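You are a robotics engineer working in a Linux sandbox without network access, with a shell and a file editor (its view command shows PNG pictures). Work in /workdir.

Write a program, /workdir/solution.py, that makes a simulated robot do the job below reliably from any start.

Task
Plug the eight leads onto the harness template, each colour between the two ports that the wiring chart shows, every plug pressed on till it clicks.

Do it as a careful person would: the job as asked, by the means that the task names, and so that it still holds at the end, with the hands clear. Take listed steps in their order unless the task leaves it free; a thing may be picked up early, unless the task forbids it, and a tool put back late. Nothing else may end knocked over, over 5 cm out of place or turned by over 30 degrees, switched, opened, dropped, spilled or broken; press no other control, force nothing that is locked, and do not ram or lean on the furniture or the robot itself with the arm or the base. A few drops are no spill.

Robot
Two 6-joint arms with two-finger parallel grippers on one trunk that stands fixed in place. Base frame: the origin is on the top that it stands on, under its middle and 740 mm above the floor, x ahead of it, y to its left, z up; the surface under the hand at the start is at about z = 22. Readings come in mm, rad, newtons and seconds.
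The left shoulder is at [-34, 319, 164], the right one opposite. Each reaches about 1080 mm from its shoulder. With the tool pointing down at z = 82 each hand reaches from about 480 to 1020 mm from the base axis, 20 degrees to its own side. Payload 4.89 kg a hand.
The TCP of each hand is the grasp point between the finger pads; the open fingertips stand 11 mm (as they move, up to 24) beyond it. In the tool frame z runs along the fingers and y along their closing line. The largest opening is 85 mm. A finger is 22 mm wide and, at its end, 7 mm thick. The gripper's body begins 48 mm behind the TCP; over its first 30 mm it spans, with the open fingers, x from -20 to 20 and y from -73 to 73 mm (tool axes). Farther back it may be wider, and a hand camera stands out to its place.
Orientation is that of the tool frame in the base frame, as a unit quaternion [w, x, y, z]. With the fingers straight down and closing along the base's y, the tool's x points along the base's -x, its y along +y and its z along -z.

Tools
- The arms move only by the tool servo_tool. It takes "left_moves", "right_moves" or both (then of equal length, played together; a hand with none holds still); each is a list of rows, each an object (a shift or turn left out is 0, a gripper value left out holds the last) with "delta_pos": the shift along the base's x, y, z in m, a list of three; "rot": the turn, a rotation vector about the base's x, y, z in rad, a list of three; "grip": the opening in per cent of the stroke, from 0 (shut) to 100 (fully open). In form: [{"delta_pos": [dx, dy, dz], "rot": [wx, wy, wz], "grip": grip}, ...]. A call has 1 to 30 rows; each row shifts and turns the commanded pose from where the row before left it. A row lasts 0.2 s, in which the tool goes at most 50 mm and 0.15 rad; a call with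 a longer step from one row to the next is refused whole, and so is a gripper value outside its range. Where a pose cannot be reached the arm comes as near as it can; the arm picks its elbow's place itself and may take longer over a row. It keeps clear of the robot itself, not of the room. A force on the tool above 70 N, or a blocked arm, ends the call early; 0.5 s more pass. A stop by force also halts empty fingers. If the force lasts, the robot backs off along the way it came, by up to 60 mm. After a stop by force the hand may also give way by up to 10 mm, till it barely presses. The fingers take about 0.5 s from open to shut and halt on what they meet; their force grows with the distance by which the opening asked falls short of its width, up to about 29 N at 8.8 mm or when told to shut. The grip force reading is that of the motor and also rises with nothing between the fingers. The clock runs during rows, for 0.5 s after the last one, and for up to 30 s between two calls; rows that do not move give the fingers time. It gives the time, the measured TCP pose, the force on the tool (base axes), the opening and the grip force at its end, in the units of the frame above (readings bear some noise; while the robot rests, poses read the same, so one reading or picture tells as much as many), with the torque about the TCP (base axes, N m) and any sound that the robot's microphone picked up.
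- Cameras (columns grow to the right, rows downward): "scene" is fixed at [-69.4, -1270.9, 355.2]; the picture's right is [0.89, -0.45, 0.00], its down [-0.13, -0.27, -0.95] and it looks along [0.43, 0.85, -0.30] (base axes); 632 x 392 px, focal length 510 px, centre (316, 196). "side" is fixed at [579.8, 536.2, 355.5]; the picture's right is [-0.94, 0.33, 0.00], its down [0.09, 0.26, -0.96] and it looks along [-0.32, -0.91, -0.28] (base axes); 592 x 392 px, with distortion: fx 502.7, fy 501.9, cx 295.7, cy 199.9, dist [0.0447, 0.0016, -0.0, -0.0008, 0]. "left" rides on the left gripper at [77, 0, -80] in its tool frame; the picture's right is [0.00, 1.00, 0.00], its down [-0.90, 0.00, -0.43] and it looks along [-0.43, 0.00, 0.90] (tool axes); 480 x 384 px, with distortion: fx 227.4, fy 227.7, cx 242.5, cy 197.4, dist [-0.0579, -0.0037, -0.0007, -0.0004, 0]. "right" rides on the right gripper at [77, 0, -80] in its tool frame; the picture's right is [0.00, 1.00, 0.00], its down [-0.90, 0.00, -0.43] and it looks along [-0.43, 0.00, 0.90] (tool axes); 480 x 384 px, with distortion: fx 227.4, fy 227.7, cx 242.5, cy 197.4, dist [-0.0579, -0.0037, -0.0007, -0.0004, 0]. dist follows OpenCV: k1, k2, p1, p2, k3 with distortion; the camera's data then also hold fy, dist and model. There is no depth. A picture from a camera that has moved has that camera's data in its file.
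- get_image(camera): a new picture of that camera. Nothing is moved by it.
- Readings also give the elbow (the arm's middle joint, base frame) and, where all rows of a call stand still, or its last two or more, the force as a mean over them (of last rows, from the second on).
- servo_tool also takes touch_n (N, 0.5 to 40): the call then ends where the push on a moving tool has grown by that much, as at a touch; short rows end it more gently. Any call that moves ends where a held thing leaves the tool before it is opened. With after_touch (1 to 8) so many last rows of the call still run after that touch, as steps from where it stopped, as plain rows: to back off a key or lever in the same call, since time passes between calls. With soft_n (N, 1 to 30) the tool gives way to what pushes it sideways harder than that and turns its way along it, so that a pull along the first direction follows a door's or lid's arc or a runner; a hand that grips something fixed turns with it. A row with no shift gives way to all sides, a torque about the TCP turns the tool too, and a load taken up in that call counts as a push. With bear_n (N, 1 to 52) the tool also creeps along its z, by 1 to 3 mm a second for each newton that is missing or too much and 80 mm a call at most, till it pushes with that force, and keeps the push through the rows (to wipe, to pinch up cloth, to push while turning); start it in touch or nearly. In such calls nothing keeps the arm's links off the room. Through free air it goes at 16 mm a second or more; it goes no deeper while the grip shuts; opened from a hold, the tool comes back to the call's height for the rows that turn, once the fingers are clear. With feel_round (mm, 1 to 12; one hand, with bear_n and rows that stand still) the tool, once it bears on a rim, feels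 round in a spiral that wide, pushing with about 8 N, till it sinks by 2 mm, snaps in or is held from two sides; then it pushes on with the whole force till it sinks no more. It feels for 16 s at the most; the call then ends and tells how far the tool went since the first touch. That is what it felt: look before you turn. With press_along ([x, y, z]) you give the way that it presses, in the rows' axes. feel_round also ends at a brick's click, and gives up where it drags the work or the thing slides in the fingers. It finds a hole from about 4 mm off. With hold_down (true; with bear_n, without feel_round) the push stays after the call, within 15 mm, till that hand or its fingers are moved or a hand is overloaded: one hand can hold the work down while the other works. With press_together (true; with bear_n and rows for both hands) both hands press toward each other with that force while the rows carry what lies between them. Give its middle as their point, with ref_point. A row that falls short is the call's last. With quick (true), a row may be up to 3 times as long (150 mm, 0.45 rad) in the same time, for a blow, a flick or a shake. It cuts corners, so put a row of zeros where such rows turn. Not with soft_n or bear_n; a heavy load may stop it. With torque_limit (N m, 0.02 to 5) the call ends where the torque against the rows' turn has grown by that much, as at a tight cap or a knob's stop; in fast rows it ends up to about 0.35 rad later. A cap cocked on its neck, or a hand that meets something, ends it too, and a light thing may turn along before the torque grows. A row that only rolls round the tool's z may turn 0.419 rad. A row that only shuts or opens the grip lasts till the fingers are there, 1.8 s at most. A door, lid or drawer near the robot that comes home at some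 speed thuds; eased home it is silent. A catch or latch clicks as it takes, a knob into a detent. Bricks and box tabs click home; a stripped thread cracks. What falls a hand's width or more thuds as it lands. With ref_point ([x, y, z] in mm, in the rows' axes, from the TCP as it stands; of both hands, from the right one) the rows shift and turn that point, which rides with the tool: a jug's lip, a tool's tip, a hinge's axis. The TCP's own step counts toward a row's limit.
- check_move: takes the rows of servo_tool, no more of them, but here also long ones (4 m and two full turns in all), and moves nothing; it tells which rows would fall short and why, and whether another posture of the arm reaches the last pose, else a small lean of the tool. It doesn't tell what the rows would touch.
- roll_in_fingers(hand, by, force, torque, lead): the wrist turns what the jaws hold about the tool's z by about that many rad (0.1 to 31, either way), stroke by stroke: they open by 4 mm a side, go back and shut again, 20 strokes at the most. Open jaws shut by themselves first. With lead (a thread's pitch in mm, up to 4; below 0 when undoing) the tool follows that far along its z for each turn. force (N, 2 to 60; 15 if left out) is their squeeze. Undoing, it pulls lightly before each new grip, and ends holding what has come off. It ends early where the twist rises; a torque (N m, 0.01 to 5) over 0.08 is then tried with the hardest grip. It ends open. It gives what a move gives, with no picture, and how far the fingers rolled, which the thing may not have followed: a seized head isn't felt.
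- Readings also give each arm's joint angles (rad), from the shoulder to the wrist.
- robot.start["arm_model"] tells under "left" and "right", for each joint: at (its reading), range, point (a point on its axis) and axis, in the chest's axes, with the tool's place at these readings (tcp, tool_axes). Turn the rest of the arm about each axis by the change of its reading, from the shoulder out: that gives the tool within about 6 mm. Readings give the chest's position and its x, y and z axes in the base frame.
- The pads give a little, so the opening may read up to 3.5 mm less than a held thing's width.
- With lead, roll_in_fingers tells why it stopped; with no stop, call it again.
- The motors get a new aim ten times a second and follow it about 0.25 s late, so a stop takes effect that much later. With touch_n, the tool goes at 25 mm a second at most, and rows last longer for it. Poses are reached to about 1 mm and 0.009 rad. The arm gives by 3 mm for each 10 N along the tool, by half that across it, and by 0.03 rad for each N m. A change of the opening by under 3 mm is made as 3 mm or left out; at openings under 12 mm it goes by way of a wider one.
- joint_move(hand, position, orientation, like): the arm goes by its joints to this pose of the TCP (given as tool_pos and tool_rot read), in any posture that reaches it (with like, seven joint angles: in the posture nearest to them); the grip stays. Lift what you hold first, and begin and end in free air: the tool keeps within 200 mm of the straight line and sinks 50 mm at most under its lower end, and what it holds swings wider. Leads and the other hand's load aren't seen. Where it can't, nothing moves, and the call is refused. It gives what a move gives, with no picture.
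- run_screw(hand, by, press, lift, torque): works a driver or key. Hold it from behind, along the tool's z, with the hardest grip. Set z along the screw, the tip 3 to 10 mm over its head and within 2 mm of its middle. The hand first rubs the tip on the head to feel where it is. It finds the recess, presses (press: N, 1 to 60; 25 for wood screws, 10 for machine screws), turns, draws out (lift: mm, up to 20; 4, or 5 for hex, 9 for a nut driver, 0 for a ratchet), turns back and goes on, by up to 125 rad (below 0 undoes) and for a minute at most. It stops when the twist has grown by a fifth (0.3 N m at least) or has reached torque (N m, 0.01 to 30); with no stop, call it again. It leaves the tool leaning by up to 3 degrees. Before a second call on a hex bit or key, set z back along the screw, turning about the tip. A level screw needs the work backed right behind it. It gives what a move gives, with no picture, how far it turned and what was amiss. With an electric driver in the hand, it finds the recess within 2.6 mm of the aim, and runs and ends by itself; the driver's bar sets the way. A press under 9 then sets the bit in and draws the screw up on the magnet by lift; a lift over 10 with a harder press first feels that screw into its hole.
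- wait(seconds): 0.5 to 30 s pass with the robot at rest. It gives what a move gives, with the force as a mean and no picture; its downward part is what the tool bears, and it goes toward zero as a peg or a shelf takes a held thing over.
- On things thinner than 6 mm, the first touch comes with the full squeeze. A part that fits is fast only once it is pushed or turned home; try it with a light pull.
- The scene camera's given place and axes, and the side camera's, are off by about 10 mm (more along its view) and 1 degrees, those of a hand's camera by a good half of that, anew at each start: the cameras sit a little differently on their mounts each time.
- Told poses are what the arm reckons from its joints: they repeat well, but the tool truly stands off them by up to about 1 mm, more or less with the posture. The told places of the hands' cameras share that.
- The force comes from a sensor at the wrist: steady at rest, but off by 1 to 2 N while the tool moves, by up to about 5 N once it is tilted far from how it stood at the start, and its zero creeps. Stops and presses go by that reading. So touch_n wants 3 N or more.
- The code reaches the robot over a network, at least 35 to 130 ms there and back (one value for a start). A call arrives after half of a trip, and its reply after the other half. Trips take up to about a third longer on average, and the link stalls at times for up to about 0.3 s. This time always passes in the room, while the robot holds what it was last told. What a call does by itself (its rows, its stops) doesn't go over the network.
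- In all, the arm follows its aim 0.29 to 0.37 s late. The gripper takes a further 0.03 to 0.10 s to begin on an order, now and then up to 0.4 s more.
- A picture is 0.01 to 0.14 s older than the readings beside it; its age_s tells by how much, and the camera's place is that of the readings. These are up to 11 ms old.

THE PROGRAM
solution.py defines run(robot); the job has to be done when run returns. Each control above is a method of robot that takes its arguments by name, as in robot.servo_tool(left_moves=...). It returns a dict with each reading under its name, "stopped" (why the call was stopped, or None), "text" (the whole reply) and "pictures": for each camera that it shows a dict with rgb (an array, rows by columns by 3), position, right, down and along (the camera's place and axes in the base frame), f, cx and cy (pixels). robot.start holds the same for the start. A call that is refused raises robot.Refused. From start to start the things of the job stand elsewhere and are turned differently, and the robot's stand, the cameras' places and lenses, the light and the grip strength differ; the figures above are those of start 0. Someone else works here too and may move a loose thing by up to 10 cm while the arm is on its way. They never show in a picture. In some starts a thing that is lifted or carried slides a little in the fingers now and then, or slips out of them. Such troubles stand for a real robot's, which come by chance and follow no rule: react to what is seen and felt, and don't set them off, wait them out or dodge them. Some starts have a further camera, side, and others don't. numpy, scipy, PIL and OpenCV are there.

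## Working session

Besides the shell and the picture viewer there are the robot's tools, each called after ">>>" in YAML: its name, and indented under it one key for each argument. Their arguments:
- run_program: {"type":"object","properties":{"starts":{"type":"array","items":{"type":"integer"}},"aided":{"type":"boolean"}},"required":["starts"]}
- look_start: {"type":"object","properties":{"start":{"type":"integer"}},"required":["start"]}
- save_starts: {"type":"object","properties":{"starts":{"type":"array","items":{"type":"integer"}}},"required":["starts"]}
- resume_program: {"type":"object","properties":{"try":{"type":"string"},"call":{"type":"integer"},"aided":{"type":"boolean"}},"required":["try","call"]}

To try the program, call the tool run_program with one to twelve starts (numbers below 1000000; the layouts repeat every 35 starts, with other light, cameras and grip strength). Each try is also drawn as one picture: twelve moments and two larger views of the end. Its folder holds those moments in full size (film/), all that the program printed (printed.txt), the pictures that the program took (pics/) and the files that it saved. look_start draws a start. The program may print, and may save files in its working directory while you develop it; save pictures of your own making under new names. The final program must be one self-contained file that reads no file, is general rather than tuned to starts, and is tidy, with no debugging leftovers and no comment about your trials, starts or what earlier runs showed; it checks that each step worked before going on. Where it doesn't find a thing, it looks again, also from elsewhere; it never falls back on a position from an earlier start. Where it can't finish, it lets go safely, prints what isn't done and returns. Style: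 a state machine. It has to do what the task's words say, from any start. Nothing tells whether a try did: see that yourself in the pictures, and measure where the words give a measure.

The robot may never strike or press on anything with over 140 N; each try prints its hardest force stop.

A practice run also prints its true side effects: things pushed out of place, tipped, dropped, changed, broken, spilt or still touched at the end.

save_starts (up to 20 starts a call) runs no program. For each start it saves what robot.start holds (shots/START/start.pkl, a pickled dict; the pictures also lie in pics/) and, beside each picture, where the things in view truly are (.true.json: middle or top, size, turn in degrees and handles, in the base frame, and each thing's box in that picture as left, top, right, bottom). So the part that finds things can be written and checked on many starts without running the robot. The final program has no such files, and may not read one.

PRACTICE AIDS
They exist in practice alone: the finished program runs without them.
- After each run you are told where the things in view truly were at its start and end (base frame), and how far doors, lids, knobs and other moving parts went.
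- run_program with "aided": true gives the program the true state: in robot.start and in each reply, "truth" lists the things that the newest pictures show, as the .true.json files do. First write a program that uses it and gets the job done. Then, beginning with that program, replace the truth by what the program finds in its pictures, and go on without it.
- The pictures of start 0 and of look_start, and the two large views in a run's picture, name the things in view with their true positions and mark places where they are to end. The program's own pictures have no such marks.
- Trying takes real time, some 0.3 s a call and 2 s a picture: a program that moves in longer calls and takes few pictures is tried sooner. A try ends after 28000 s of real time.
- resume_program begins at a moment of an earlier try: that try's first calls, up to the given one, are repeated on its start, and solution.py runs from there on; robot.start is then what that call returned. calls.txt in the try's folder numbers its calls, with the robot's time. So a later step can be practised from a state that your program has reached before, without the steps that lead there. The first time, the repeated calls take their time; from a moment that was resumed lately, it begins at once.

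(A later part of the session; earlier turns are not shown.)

>>> run_program:
  starts: [0,7,14]
  aided: true

```text
start 0: the program ran to its end; ended at 140 s after 89 calls; force stops 0; side effects: none; picture: runs/014_start0/film.png
truly, at the start (base frame, mm): white lead middle [261.0, -113.0, 6.0]; white plug middle [176.0, -98.0, 10.0], turned 16.0 degrees; white plug middle [315.0, -176.0, 10.0], turned 96.0 degrees; yellow lead middle [265.0, -769.0, 5.0]; yellow plug middle [169.0, -780.0, 10.0], turned 44.0 degrees; yellow plug middle [362.0, -776.0, 8.0], turned -143.0 degrees; blue lead middle [318.0, -614.0, 5.0]; blue plug middle [177.0, -652.0, 10.0], turned 41.0 degrees; blue plug middle [426.0, -640.0, 7.0], turned 32.0 degrees; green lead middle [288.0, -701.0, 5.0]; green plug middle [177.0, -754.0, 10.0], turned 48.0 degrees; green plug middle [410.0, -705.0, 10.0], turned 156.0 degrees; purple lead middle [337.0, 58.0, 6.0]; purple plug middle [250.0, 38.0, 10.0], turned 53.0 degrees; purple plug middle [409.0, 9.0, 10.0], turned 107.0 degrees; orange lead middle [453.0, -645.0, 5.0]
truly, at the end (base frame, mm): white lead middle [401.0, -591.0, 46.0]; white plug middle [391.0, -508.0, 31.0], turned -85.0 degrees; white plug middle [400.0, -626.0, 12.0], turned -99.0 degrees; yellow lead middle [265.0, -769.0, 5.0]; yellow plug middle [169.0, -780.0, 10.0], turned 44.0 degrees; yellow plug middle [362.0, -776.0, 8.0], turned -143.0 degrees; blue lead middle [318.0, -615.0, 5.0]; blue plug middle [177.0, -652.0, 10.0], turned 41.0 degrees; blue plug middle [427.0, -643.0, 8.0], turned 33.0 degrees; green lead middle [288.0, -701.0, 5.0]; green plug middle [177.0, -754.0, 10.0], turned 48.0 degrees; green plug middle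 [410.0, -705.0, 10.0], turned 156.0 degrees; purple lead middle [337.0, 58.0, 6.0]; purple plug middle [250.0, 38.0, 10.0], turned 53.0 degrees; purple plug middle [409.0, 9.0, 10.0], turned 107.0 degrees; orange lead middle [453.0, -645.0, 5.0]
!! PRESS red the plug did not click
!! LOCATE white no plug of that colour is in sight
!! RECOVER white 100.11764705882354 is not a number from 0 to 100
Not done: the red lead at battery.
Not done: the red lead at preamp 9v.
Not done: the orange lead at volume out.
Not done: the orange lead at preamp in.
Not done: the yellow lead at switch m.
Not done: the yellow lead at middle.
Not done: the green lead at volume in.
Not done: the green lead at switch out.
Not done: the blue lead at switch b.
Not done: the blue lead at bridge.
Not done: the purple lead at tone.
Not done: the purple lead at volume t.
Not done: the white lead at neck.
Not done: the white lead at switch n.
Not done: the black lead at jack.
Not done: the black lead at preamp out.

start 7: the program ran to its end; ended at 183 s after 118 calls; force stops 0; side effects: none; picture: runs/014_start7/film.png
truly, at the start (base frame, mm): white lead middle [240.0, -91.0, 6.0]; white plug middle [156.0, -82.0, 10.0], turned 24.0 degrees; white plug middle [300.0, -151.0, 10.0], turned 104.0 degrees; yellow lead middle [316.0, -765.0, 5.0]; yellow plug middle [204.0, -780.0, 10.0], turned 29.0 degrees; yellow plug middle [423.0, -801.0, 10.0], turned 139.0 degrees; blue lead middle [296.0, -538.0, 4.0]; blue plug middle [152.0, -561.0, 10.0], turned 32.0 degrees; blue plug middle [435.0, -584.0, 10.0], turned 138.0 degrees; green lead middle [431.0, -703.0, 5.0]; green plug middle [310.0, -685.0, 10.0], turned 14.0 degrees; green plug middle [531.0, -773.0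, 10.0], turned 122.0 degrees; purple lead middle [366.0, 54.0, 6.0]; purple plug middle [286.0, 16.0, 10.0], turned 64.0 degrees; purple plug middle [447.0, 19.0, 10.0], turned 116.0 degrees; orange lead middle [341.0, -643.0, 5.0]
truly, at the end (base frame, mm): white lead middle [426.0, -215.0, 59.0]; white plug middle [352.0, -227.0, 39.0], turned 69.0 degrees; white plug middle [495.0, -224.0, 33.0], turned 61.0 degrees; yellow lead middle [316.0, -765.0, 5.0]; yellow plug middle [204.0, -780.0, 10.0], turned 29.0 degrees; yellow plug middle [423.0, -801.0, 10.0], turned 139.0 degrees; blue lead middle [296.0, -538.0, 4.0]; blue plug middle [152.0, -561.0, 10.0], turned 32.0 degrees; blue plug middle [435.0, -584.0, 10.0], turned 138.0 degrees; green lead middle [431.0, -703.0, 5.0]; green plug middle [310.0, -685.0, 10.0], turned 14.0 degrees; green plug middle [531.0, -773.0, 10.0], turned 122.0 degrees; purple lead middle [366.0, 54.0, 6.0]; purple plug middle [286.0, 16.0, 10.0], turned 64.0 degrees; purple plug middle [447.0, 19.0, 10.0], turned 116.0 degrees; orange lead middle [341.0, -643.0, 5.0]
!! BRING white the cord is caught
!! LOCATE white the fingers cannot get at the plug
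!! RECOVER white 100.11764705882354 is not a number from 0 to 100
Not done: the red lead at battery.
Not done: the red lead at preamp 9v.
Not done: the orange lead at preamp in.
Not done: the orange lead at volume out.
Not done: the yellow lead at switch m.
Not done: the yellow lead at middle.
Not done: the green lead at volume in.
Not done: the green lead at switch out.
Not done: the blue lead at switch b.
Not done: the blue lead at bridge.
Not done: the purple lead at tone.
Not done: the purple lead at volume t.
Not done: the white lead at neck.
Not done: the black lead at jack.
Not done: the black lead at preamp out.

start 14: the program ran to its end; ended at 171 s after 106 calls; force stops 0; side effects: none; picture: runs/014_start14/film.png
truly, at the start (base frame, mm): white lead middle [195.0, -68.0, 6.0]; white plug middle [279.0, -65.0, 10.0], turned 151.0 degrees; yellow lead middle [231.0, -812.0, 4.0]; yellow plug middle [118.0, -793.0, 8.0], turned -7.0 degrees; yellow plug middle [312.0, -789.0, 8.0], turned -80.0 degrees; blue lead middle [351.0, -573.0, 4.0]; blue plug middle [205.0, -581.0, 10.0], turned 26.0 degrees; blue plug middle [485.0, -633.0, 10.0], turned 132.0 degrees; green lead middle [346.0, -726.0, 5.0]; green plug middle [225.0, -709.0, 10.0], turned 15.0 degrees; green plug middle [447.0, -795.0, 10.0], turned 123.0 degrees; purple lead middle [199.0, 47.0, 6.0]; purple plug middle [121.0, 5.0, 10.0], turned 66.0 degrees; purple plug middle [282.0, 14.0, 10.0], turned 120.0 degrees; orange lead middle [241.0, -673.0, 5.0]; orange plug middle [137.0, -750.0, 10.0], turned 60.0 degrees
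truly, at the end (base frame, mm): white lead middle [334.0, -263.0, 60.0]; white plug middle [303.0, -227.0, 39.0], turned 51.0 degrees; white plug middle [361.0, -303.0, 32.0], turned -143.0 degrees; yellow lead middle [231.0, -812.0, 4.0]; yellow plug middle [118.0, -793.0, 8.0], turned -7.0 degrees; yellow plug middle [312.0, -789.0, 8.0], turned -80.0 degrees; blue lead middle [351.0, -573.0, 4.0]; blue plug middle [205.0, -581.0, 10.0], turned 26.0 degrees; blue plug middle [485.0, -633.0, 10.0], turned 132.0 degrees; green lead middle [346.0, -726.0, 5.0]; green plug middle [225.0, -709.0, 10.0], turned 15.0 degrees; green plug middle [447.0, -795.0, 10.0], turned 123.0 degrees; purple lead middle [199.0, 47.0, 6.0]; purple plug middle [121.0, 5.0, 10.0], turned 66.0 degrees; purple plug middle [282.0, 14.0, 10.0], turned 120.0 degrees; orange lead middle [241.0, -673.0, 5.0]
!! BRING white the cord is caught
!! LOCATE white no plug of that colour is in sight
!! RECOVER white 100.3529411764706 is not a number from 0 to 100
Not done: the red lead at battery.
Not done: the red lead at preamp 9v.
Not done: the orange lead at volume out.
Not done: the orange lead at preamp in.
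Not done: the yellow lead at switch m.
Not done: the yellow lead at middle.
Not done: the green lead at volume in.
Not done: the green lead at switch out.
Not done: the blue lead at switch b.
Not done: the blue lead at bridge.
Not done: the purple lead at tone.
Not done: the purple lead at volume t.
Not done: the white lead at neck.
Not done: the black lead at jack.
Not done: the black lead at preamp out.
```

```bash
cd /workdir; ls; ls dev dev/parts; wc -l dev/parts/*; cat dev/parts/p1_base.py dev/parts/p2_colour.py
```

```text
dev
pics
runs
shots
solution.py
start0
dev:
H.npy
__pycache__
a.png
b.png
ba0.py
build.py
cal010.pkl
cal_all.py
cam.py
cm.py
cm2.py
col.py
core.py
crops.py
crops2.py
ed.py
harness.py
kin.py
lib.py
m0.png
m1.png
m16.png
m2.png
mont.py
parts
q0.pkl
stereo.py
t1.py
t10.py
t11.py
t12.py
t13.py
t2.py
t3.py
t4.py
t5.py
t6.py
t7.py
t8.py
t9.py
tile.py
viz.py

dev/parts:
p1_base.py
p2_colour.py
p3_board.py
p4_arm.py
p5_look.py
p6_plan.py
p7_job.py
  152 dev/parts/p1_base.py
  245 dev/parts/p2_colour.py
  148 dev/parts/p3_board.py
  249 dev/parts/p4_arm.py
  191 dev/parts/p5_look.py
  183 dev/parts/p6_plan.py
  281 dev/parts/p7_job.py
 1449 total
"""Plugs the eight leads onto the harness template as the wiring chart shows.

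Lengths are in mm, angles in degrees unless a name says otherwise, places in the base frame.
The right hand does the work and its camera the looking; the left hand keeps out of the way.
A pose is [x, y, z, yaw, pitch] of the point midway between the shut fingertips.
"""
import itertools
from dataclasses import dataclass, field
from enum import Enum, auto

import cv2
import numpy as np
from scipy.ndimage import gaussian_filter1d, map_coordinates
from scipy.optimize import brentq, least_squares, linear_sum_assignment
from scipy.spatial.transform import Rotation

# ---------------------------------------------------------------- the things

# Template, in its own frame: origin in the middle of its top, x toward the pickups.
PORTS = {
    "battery": (-96, -156), "jack": (-96, -72), "tone": (-96, 6),
    "volume out": (-96, 72), "volume t": (-96, 114), "volume in": (-96, 156),
    "preamp 9v": (-20, -156), "preamp out": (-20, -114), "preamp in": (-20, -72),
    "switch out": (-20, 30), "switch b": (-20, 72), "switch m": (-20, 114), "switch n": (-20, 156),
    "bridge": (58, -122), "middle": (58, 0), "neck": (58, 122),
}
OUTLINE = (-131, 132, -186, 186)
PANELS = [(-124, -52, 50, 178), (-46, 26, 8, 178), (-46, 26, -178, -50)]
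PARTS = [(-80, -52, -167, -109), (-80, -53, -86, -57), (-78, -54, -6, 18), (-78, -54, 66, 90),
         (7, 21, 40, 102), (7, 20, -172, -127),
         (87, 113, -164, -80), (87, 113, -42, 42), (87, 113, 80, 164)]
LEVER = (10, 18, 66, 76)
BOARD_TOP, PARTS_TOP, LEVER_TOP = 22.0, 41.0, 52.0
DISC_RADIUS, DISC_TOP, PIN_TOP = 9.0, 26.0, 34.1

# Plug: heights count from its mouth; the cord leaves it sideways through a stub.
RADIUS, HEIGHT, COLLAR_RADIUS, COLLAR_HEIGHT = 8.0, 20.0, 7.0, 4.0
BODY_MIDDLE = (HEIGHT + COLLAR_HEIGHT) / 2
STUB_HEIGHT, STUB_RADIUS, STUB_REACH, CORD_RADIUS = 13.0, 2.3, 14.0, 1.3

# Lead: how much longer it is than its ports are apart, and how far out its hanging end swings from the held one.
SLACK, OVERHANG = 108.0, 37.0

# Gripper.
TIP, STROKE, FINGER_HALF_WIDTH, FINGER_THICKNESS = 24.3, 85.0, 11.0, 7.0
UP = np.array([0.0, 0.0, 1.0])

# The opening that lets go of a plug, the height of its mouth over a port before it goes on, the setbacks
# after which a lead is left, and where the left hand waits.
RELEASE, HOVER, PATIENCE, PARKED = 26.0, 36.0, 3, np.array([400.0, 400.0, 380.0])


# ---------------------------------------------------------------- geometry

def unit(v):
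    return v / (np.linalg.norm(v, axis=-1, keepdims=True) + 1e-9)


def wrap(angle):
    return (angle + 180.0) % 360.0 - 180.0


def heading(v):
    return np.degrees(np.arctan2(v[..., 1], v[..., 0]))


def level(angle):
    """The horizontal unit vector with that heading."""
    a = np.radians(angle)
    return np.stack([np.cos(a), np.sin(a), np.zeros_like(a)], -1)


def spin(angle):
    return Rotation.from_euler("z", angle, degrees=True).as_matrix()


def tool_axes(pose):
    """Columns x, y, z of the tool. With pitch above 0 the wrist leans toward the yaw's heading."""
    pose = np.asarray(pose, float)
    ahead, pitch = level(pose[..., 3]), np.radians(pose[..., 4:5])
    return np.stack([-ahead * np.cos(pitch) + UP * np.sin(pitch), np.cross(UP, ahead),
                     -ahead * np.sin(pitch) - UP * np.cos(pitch)], -1)


def shifted(pose, by):
    return np.r_[pose[:3] + by, pose[3:]]


def segment_distance(points, a, b):
    along = b - a
    share = np.clip(((points - a) * along).sum(-1) / ((along * along).sum(-1) + 1e-9), 0, 1)
    return np.linalg.norm(points - a - share[..., None] * along, axis=-1)


def ramp(value, low, high):
    return np.clip((value - low) / (high - low), 0, 1)


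def disc(radius):
    r = int(np.ceil(radius))
    return (np.hypot(*np.mgrid[-r:r + 1, -r:r + 1]) <= radius + 0.01).astype(np.uint8)


class View:
    """A picture of the hand camera; mount is the camera's shift and turn from its told place."""

    def __init__(self, picture, mount=None):
        self.picture, self.rgb = picture, picture["rgb"]
        u, _, vt = np.linalg.svd(np.array([picture[k] for k in ("right", "down", "along")], float).T)
        mount = np.zeros(6) if mount is None else mount
        self.eye = np.array(picture["position"], float) + u @ vt @ mount[:3]
        self.axes = u @ vt @ Rotation.from_rotvec(mount[3:]).as_matrix()
        self.focal = np.array([picture["f"], picture.get("fy", picture["f"])])
        self.centre = np.array([picture["cx"], picture["cy"]])
        self.lens = np.array(picture.get("dist", np.zeros(5)), float)

    def _bend(self, p):
        k1, k2, p1, p2, k3 = self.lens
        x, y = p[..., 0], p[..., 1]
        r2 = np.minimum(x * x + y * y, 3.0)
        gain = 1 + r2 * (k1 + r2 * (k2 + r2 * k3))
        return np.stack([x * gain + 2 * p1 * x * y + p2 * (r2 + 2 * x * x),
                         y * gain + 2 * p2 * x * y + p1 * (r2 + 2 * y * y)], -1)

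    def project(self, points):
        c = (np.asarray(points, float) - self.eye) @ self.axes
        return self._bend(c[..., :2] / np.maximum(c[..., 2:], 1e-3)) * self.focal + self.centre

    def ray(self, pixels):
        bent = (np.asarray(pixels, float) - self.centre) / self.focal
        p = bent
        for _ in range(10):
            p = p + bent - self._bend(p)
        return unit(np.concatenate([p, np.ones_like(p[..., :1])], -1) @ self.axes.T)

    def at_height(self, pixels, z):
        ray = self.ray(pixels)
        return self.eye + ray * (z - self.eye[2]) / ray[..., 2:]

    def sample(self, points, image=None):
        """The picture's values at a grid of points."""
        pixels = np.clip(self.project(points), -9, 999).astype(np.float32)
        image = self.rgb if image is None else image
        return cv2.remap(image, pixels[..., 0], pixels[..., 1], cv2.INTER_LINEAR)

    def shows(self, points):
        """Whether points fall in the part of the picture that the open fingers leave free."""
        column, row = np.moveaxis(self.project(points), -1, 0)
        height, width = self.rgb.shape[:2]
        free = (row < 212) | ((row < 340) & (abs(column - self.centre[0]) < 55))
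        return free & (row > 2) & (row < height - 3) & (column > 2) & (column < width - 3)


# ---------------------------------------------------------------- colours

WOOD = np.array([150.0, 120.0, 92.0], np.float32)
# Where each lead's colour lies from the bench's own in the plane of chroma().
HUES = {"red": (120, -110), "orange": (115, -20), "yellow": (115, 72), "green": (-118, 145),
        "blue": (-190, -32), "purple": (-80, -72)}
GREY = (-52, 0)
COLOURS = list(HUES) + ["white", "black"]


def chroma(rgb):
    """Hue and saturation of a white-balanced image as a vector from the colour of wood."""
    rgb = rgb + WOOD * 0.05
    share = rgb / rgb.sum(-1, keepdims=True) - WOOD / WOOD.sum()
    return np.stack([(share[..., 0] - share[..., 2]) * 350, share[..., 1] * 600], -1)


def toward(tint, hue):
    """How far a tint goes toward a hue and how far it strays, as shares of that hue."""
    hue = np.array(hue, np.float32) / np.dot(hue, hue)
    return tint @ hue, abs(tint[..., 0] * hue[1] - tint[..., 1] * hue[0])


def likeness(rgb, ground, colour, close=False):
    """0 to 1 for each pixel: how much it looks like a lead of that colour on that ground."""
    tint = chroma(rgb)
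    if colour in HUES:
        along, astray = toward(tint, HUES[colour])
        along = along * ramp(astray - 0.15 * along, 0.25, 0.1)
        if not close:
            return ramp(along, 0.15, 0.6)
        brightness = np.clip(rgb.sum(-1) / ground.sum(-1), 0.75, 1.5)
        full = np.clip(np.percentile(along, 97), 0.6, 1.3)
        return ramp(np.minimum(along / full, 1 - (1 - along / full) * brightness), 0.2, 0.75)
    plain = ramp(np.linalg.norm(tint - np.array(GREY) * 0.6, axis=-1), 85, 55)
    if colour == "white":
        paler = (rgb[..., 2] / ground[..., 2] - 1) * ramp(toward(tint, GREY)[0], 0.0, 0.4) * plain
        full = np.clip(np.percentile(paler, 97), 0.4, 1.6) if close else 0.7
        return ramp(paler / full, 0.15, 0.8)
    darker = rgb[..., 0] / ground[..., 0]
    grey = ramp(toward(tint, GREY)[0], 0.3, 0.8) * ramp(darker, 1.0, 0.8)
    return np.maximum(ramp(darker, 0.72, 0.38), grey) * plain


def ground_of(rgb, span):
    """The image with everything narrower than about half the span (pixels) taken out."""
    step = max(int(span / 15), 1)
    small = np.clip(rgb[::step, ::step] * 0.7, 1, 255).astype(np.uint8)
    smooth = cv2.medianBlur(small, 15).astype(np.float32) / 0.7
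    return cv2.resize(smooth, rgb.shape[1::-1], interpolation=cv2.INTER_LINEAR)


# ---------------------------------------------------------------- plugs in pictures

@dataclass
class Plug:
    """A plug's place: the middle of its body, and its axes (stub, sideways, mouth to top)."""
    middle: np.ndarray
    axes: np.ndarray
    match: float = 1.0

    @property
    def stub(self):
        return self.axes[:, 0]

    @property
    def axis(self):
        return self.axes[:, 2]

    @property
    def tilt(self):
        return np.degrees(np.arccos(np.clip(self.axis[2], -1, 1)))

    def at(self, height):
        return self.middle + self.axis * (height - BODY_MIDDLE)


def plug_axes(stub, axis):
    side = unit(np.cross(axis, stub))
    return np.stack([np.cross(side, axis), side, axis], -1)


class Patch:
    """A view redrawn as if aimed straight at one point, for comparing it with a plug's outline."""
    STEP, HALF = 0.8, 26

    def __init__(self, view, balance, point, colour):
        self.eye, self.range = view.eye, np.linalg.norm(point - view.eye)
        self.along = unit(point - view.eye)
        right = unit(np.cross(view.axes[:, 1], self.along))
        self.across = np.stack([right, np.cross(self.along, right)], -1)
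        wide = np.moveaxis(np.mgrid[-45:46, -45:46][::-1], 0, -1) * self.STEP
        points = point + wide @ self.across.T
        rgb = view.sample(points, view.rgb.astype(np.float32)) * balance
        rgb = cv2.GaussianBlur(rgb, (0, 0), 0.6)
        ground = ground_of(rgb, 75)
        inner = (slice(45 - self.HALF, 46 + self.HALF),) * 2
        self.rgb, self.points, self.grid = rgb[inner], points[inner], wide[inner].astype(np.float32)
        body = likeness(rgb, ground, colour, close=True)[inner].astype(np.float32)
        self.body = cv2.morphologyEx(body, cv2.MORPH_CLOSE, disc(1.5))
        along, astray = toward(chroma(self.rgb), GREY)
        along -= np.clip(toward(chroma(ground[inner]), GREY)[0], 0, 0.5)
        shiny = ramp(self.rgb[..., 2] / ground[inner][..., 2], 1.0, 1.5)
        self.metal = np.maximum(ramp(along, 0.15, 0.6) * (colour != "black"), shiny)
        self.metal = (self.metal * ramp(astray, 0.6, 0.3) * (1 - self.body)).astype(np.float32)
        self.valid = view.shows(self.points)
        self.colour = colour

    def blob_ray(self):
        """The ray through the plug-sized blob nearest to the patch's middle, or None."""
        solid = cv2.GaussianBlur(self.body * self.valid, (0, 0), 1.0) > 0.45
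        solid = cv2.morphologyEx(solid.astype(np.uint8), cv2.MORPH_CLOSE, disc(2))
        count, _, stats, centres = cv2.connectedComponentsWithStats(
            cv2.morphologyEx(solid, cv2.MORPH_OPEN, disc(5)))
        centres = [(centres[i] - self.HALF) * self.STEP for i in range(1, count)
                   if stats[i, cv2.CC_STAT_AREA] * self.STEP ** 2 < 620]
        if not centres:
            return None
        return unit(self.along * self.range + self.across @ min(centres, key=np.linalg.norm))

    def _flat(self, points):
        scale = self.range / ((points - self.eye) @ self.along)[:, None]
        return ((points - self.eye) @ self.across * scale).astype(np.float32), scale.astype(np.float32)

    def _cylinder(self, grid, start, end, radius):
        """Distance of the grid's points from the outlines of cylinders."""
        (a, scale_a), (b, scale_b) = self._flat(start), self._flat(end)
        length = np.linalg.norm(b - a, axis=1, keepdims=True) + 1e-6
        way = (b - a + 1e-6) / np.linalg.norm(b - a + 1e-6, axis=1, keepdims=True)
        normal = way[:, ::-1] * np.float32([-1, 1])
        s = way @ grid.T - (way * a).sum(1, keepdims=True)
        t = abs(normal @ grid.T - (normal * a).sum(1, keepdims=True))
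        width = radius * (scale_a + (scale_b - scale_a) * np.clip(s / length, 0, 1))
        distance = np.maximum(t - width, np.maximum(-s, s - length))
        for centre, offset, r in ((start, s, radius * scale_a), (end, s - length, radius * scale_b)):
            facing = abs((unit(end - start) * unit(centre - self.eye)).sum(1, keepdims=True))
            minor = r * np.maximum(facing, 0.08).astype(np.float32)
            p, q = offset / minor, t / r
            g = np.sqrt(p * p + q * q) + 1e-6
            rim = (g - 1) * g / (np.sqrt((p / minor) ** 2 + (q / r) ** 2) + 1e-7)
            distance = np.minimum(distance, np.maximum(rim, t - r))
        return distance

    def outline(self, middles, axes, swell, keep):
        """What share of each kept pixel plugs' coloured parts, their collars and their lit parts would cover."""
        grid, stub, axis = self.grid[keep], axes[:, :, 0], axes[:, :, 2]
        mouth = middles - axis * BODY_MIDDLE
        shoulder, root, top = (mouth + axis * height for height in (COLLAR_HEIGHT, STUB_HEIGHT, HEIGHT))

        def cover(*cylinder):
            return np.clip(0.5 + (np.float32(swell)[:, None] - self._cylinder(grid, *cylinder)) / 2.0, 0, 1)
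        body, collar = cover(shoulder, top, RADIUS), cover(mouth, shoulder, COLLAR_RADIUS)
        neck = np.maximum(cover(root, root + stub * STUB_REACH, STUB_RADIUS),
                          cover(root, root + stub * (STUB_REACH + 4), CORD_RADIUS))
        coloured = lit = np.maximum(body, neck)
        if self.colour == "white":
            ridge, upright = 4 * unit(UP - axis * axis[:, 2:]), ramp(axis[:, 2:], 0.5, 0.8)
            lit = (upright * cover(top - axis * 0.2, top, RADIUS)
                   + ramp(abs(axis[:, 2:]), 0.8, 0.5) * cover(shoulder + axis + ridge, top - axis + ridge, 4.5))
            lit = np.maximum(lit, 0.6 * neck * (1 - body))
        mouth_first = ((axis * unit(middles - self.eye)).sum(1) > 0)[:, None]
        in_front = np.where(mouth_first, 1 - collar, 1)
        return coloured * in_front, np.where(mouth_first, collar, collar * (1 - coloured)), lit * in_front

    def misfit(self, middles, axes, swell, sparse=False):
        keep = self.valid & (np.linalg.norm(self.grid, axis=-1) < 20.5)
        if sparse:
            keep &= (np.indices(keep.shape) % 2 == 0).all(0)
        coloured, collar, lit = self.outline(middles, axes, swell, keep)
        body, metal = self.body[keep], self.metal[keep]
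        shaded = (coloured - lit) * (0.15 + 0.6 * body)
        if self.colour not in HUES:
            lit = lit + shaded + collar * (0.15 + 0.5 * body)
        return np.concatenate([lit - body, 0.6 * (0.6 * collar - metal) * (1 - (shaded > 0) * coloured)], 1)


def lowest_point(middles, axes):
    rise = axes[..., 2, 2]
    lean = np.sqrt(np.maximum(1 - rise * rise, 0) + 1e-4)
    body = -abs(rise) * (HEIGHT - BODY_MIDDLE) - lean * RADIUS
    return middles[..., 2] + np.minimum(body, -rise * BODY_MIDDLE - lean * COLLAR_RADIUS)


def descend(residuals, start, steps, rounds=14):
    """Damped least squares for a function that takes many guesses at once; gives (cost, guess)."""
    x, damping = np.array(start, float), 0.05
    cost = np.inf
    for _ in range(rounds):
        r = residuals(np.vstack([x, x + np.diag(steps)])).astype(float)
        slope = r[1:] - r[0]
        normal = slope @ slope.T
        tries = [x - steps * np.linalg.solve(normal + (d * np.diag(normal).mean() + 1e-9) * np.eye(len(x)),
                                             slope @ r[0]) * gain
                 for d, gain in ((damping * 0.1, 2.0), (damping * 0.1, 1.0), (damping, 1.0), (damping * 20, 1.0))]
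        costs = (residuals(np.array(tries)).astype(float) ** 2).sum(1)
        cost = r[0] @ r[0]
        if costs.min() > cost - 0.02:
            break
        x, cost = tries[costs.argmin()], costs.min()
    return cost, x


def fit_plug(views, balance, guess, colour, floor):
    """The plug that best explains the views near a guessed place, or None."""
    for _ in range(2):
        patches = [Patch(v, balance, guess, colour) for v in views]
        rays = [(p.eye, p.blob_ray()) for p in patches]
        rays = [(eye, np.eye(3) - np.outer(r, r)) for eye, r in rays if r is not None]
        if len(rays) < 2:
            return None
        guess = np.linalg.solve(sum(m for _, m in rays) + 0.003 * np.eye(3),
                                sum(m @ eye for eye, m in rays) + 0.003 * guess)
    patches = [Patch(v, balance, guess, colour) for v in views]
    turns = level(np.arange(0, 360, 15.0))
    families = [[plug_axes(t, UP) for t in turns], [plug_axes(t, -UP) for t in turns],
                [plug_axes(np.cross(UP, t) * np.cos(r) + UP * np.sin(r), t)
                 for t in turns for r in np.radians([-15, 40, 90, 140, 195])]]
    results = []
    for family, keep in zip(families, (1, 1, 4)):
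        family = np.array(family)
        middles, swell = np.tile(guess, (len(family), 1)), np.zeros(len(family))
        costs = sum((p.misfit(middles, family, swell, True) ** 2).sum(1) for p in patches)
        seeds = []
        for axes in family[np.argsort(costs)]:
            if len(seeds) < keep and all(np.trace(axes.T @ s) < 2.0 for s in seeds):
                seeds.append(axes)
        if keep > 1:
            seeds.append(seeds[0] * [1, -1, -1])
        for seed in seeds:
            def residuals(x, seed=seed):
                axes = Rotation.from_rotvec(x[:, 3:6]).as_matrix() @ seed
                rest = lowest_point(x[:, :3], axes) - floor
                askew = axes[:, 2:, 2] * axes[:, :2, 2]
                priors = np.column_stack([x[:, 6] * 2, 3 * np.minimum(rest, 0) + 7 * np.tanh(np.maximum(rest, 0) / 4),
                                          7 * askew / np.hypot(0.1, np.linalg.norm(askew, axis=1, keepdims=True))])
                return np.hstack([p.misfit(x[:, :3], axes, x[:, 6]) for p in patches] + [priors])
            cost, x = descend(residuals, np.r_[guess, np.zeros(4)], np.r_[[0.2] * 3, [0.025] * 3, 0.1])
            results.append((cost, Plug(x[:3], Rotation.from_rotvec(x[3:6]).as_matrix() @ seed)))
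    cost, plug = min(results, key=lambda r: r[0])
    blank = sum((p.body[p.valid & (np.linalg.norm(p.grid, axis=-1) < 20.5)] ** 2).sum() for p in patches)
    plug.match = 1 - cost / (blank + 1e-6)
    plug.results, plug.patches = results, patches
    return plug
```

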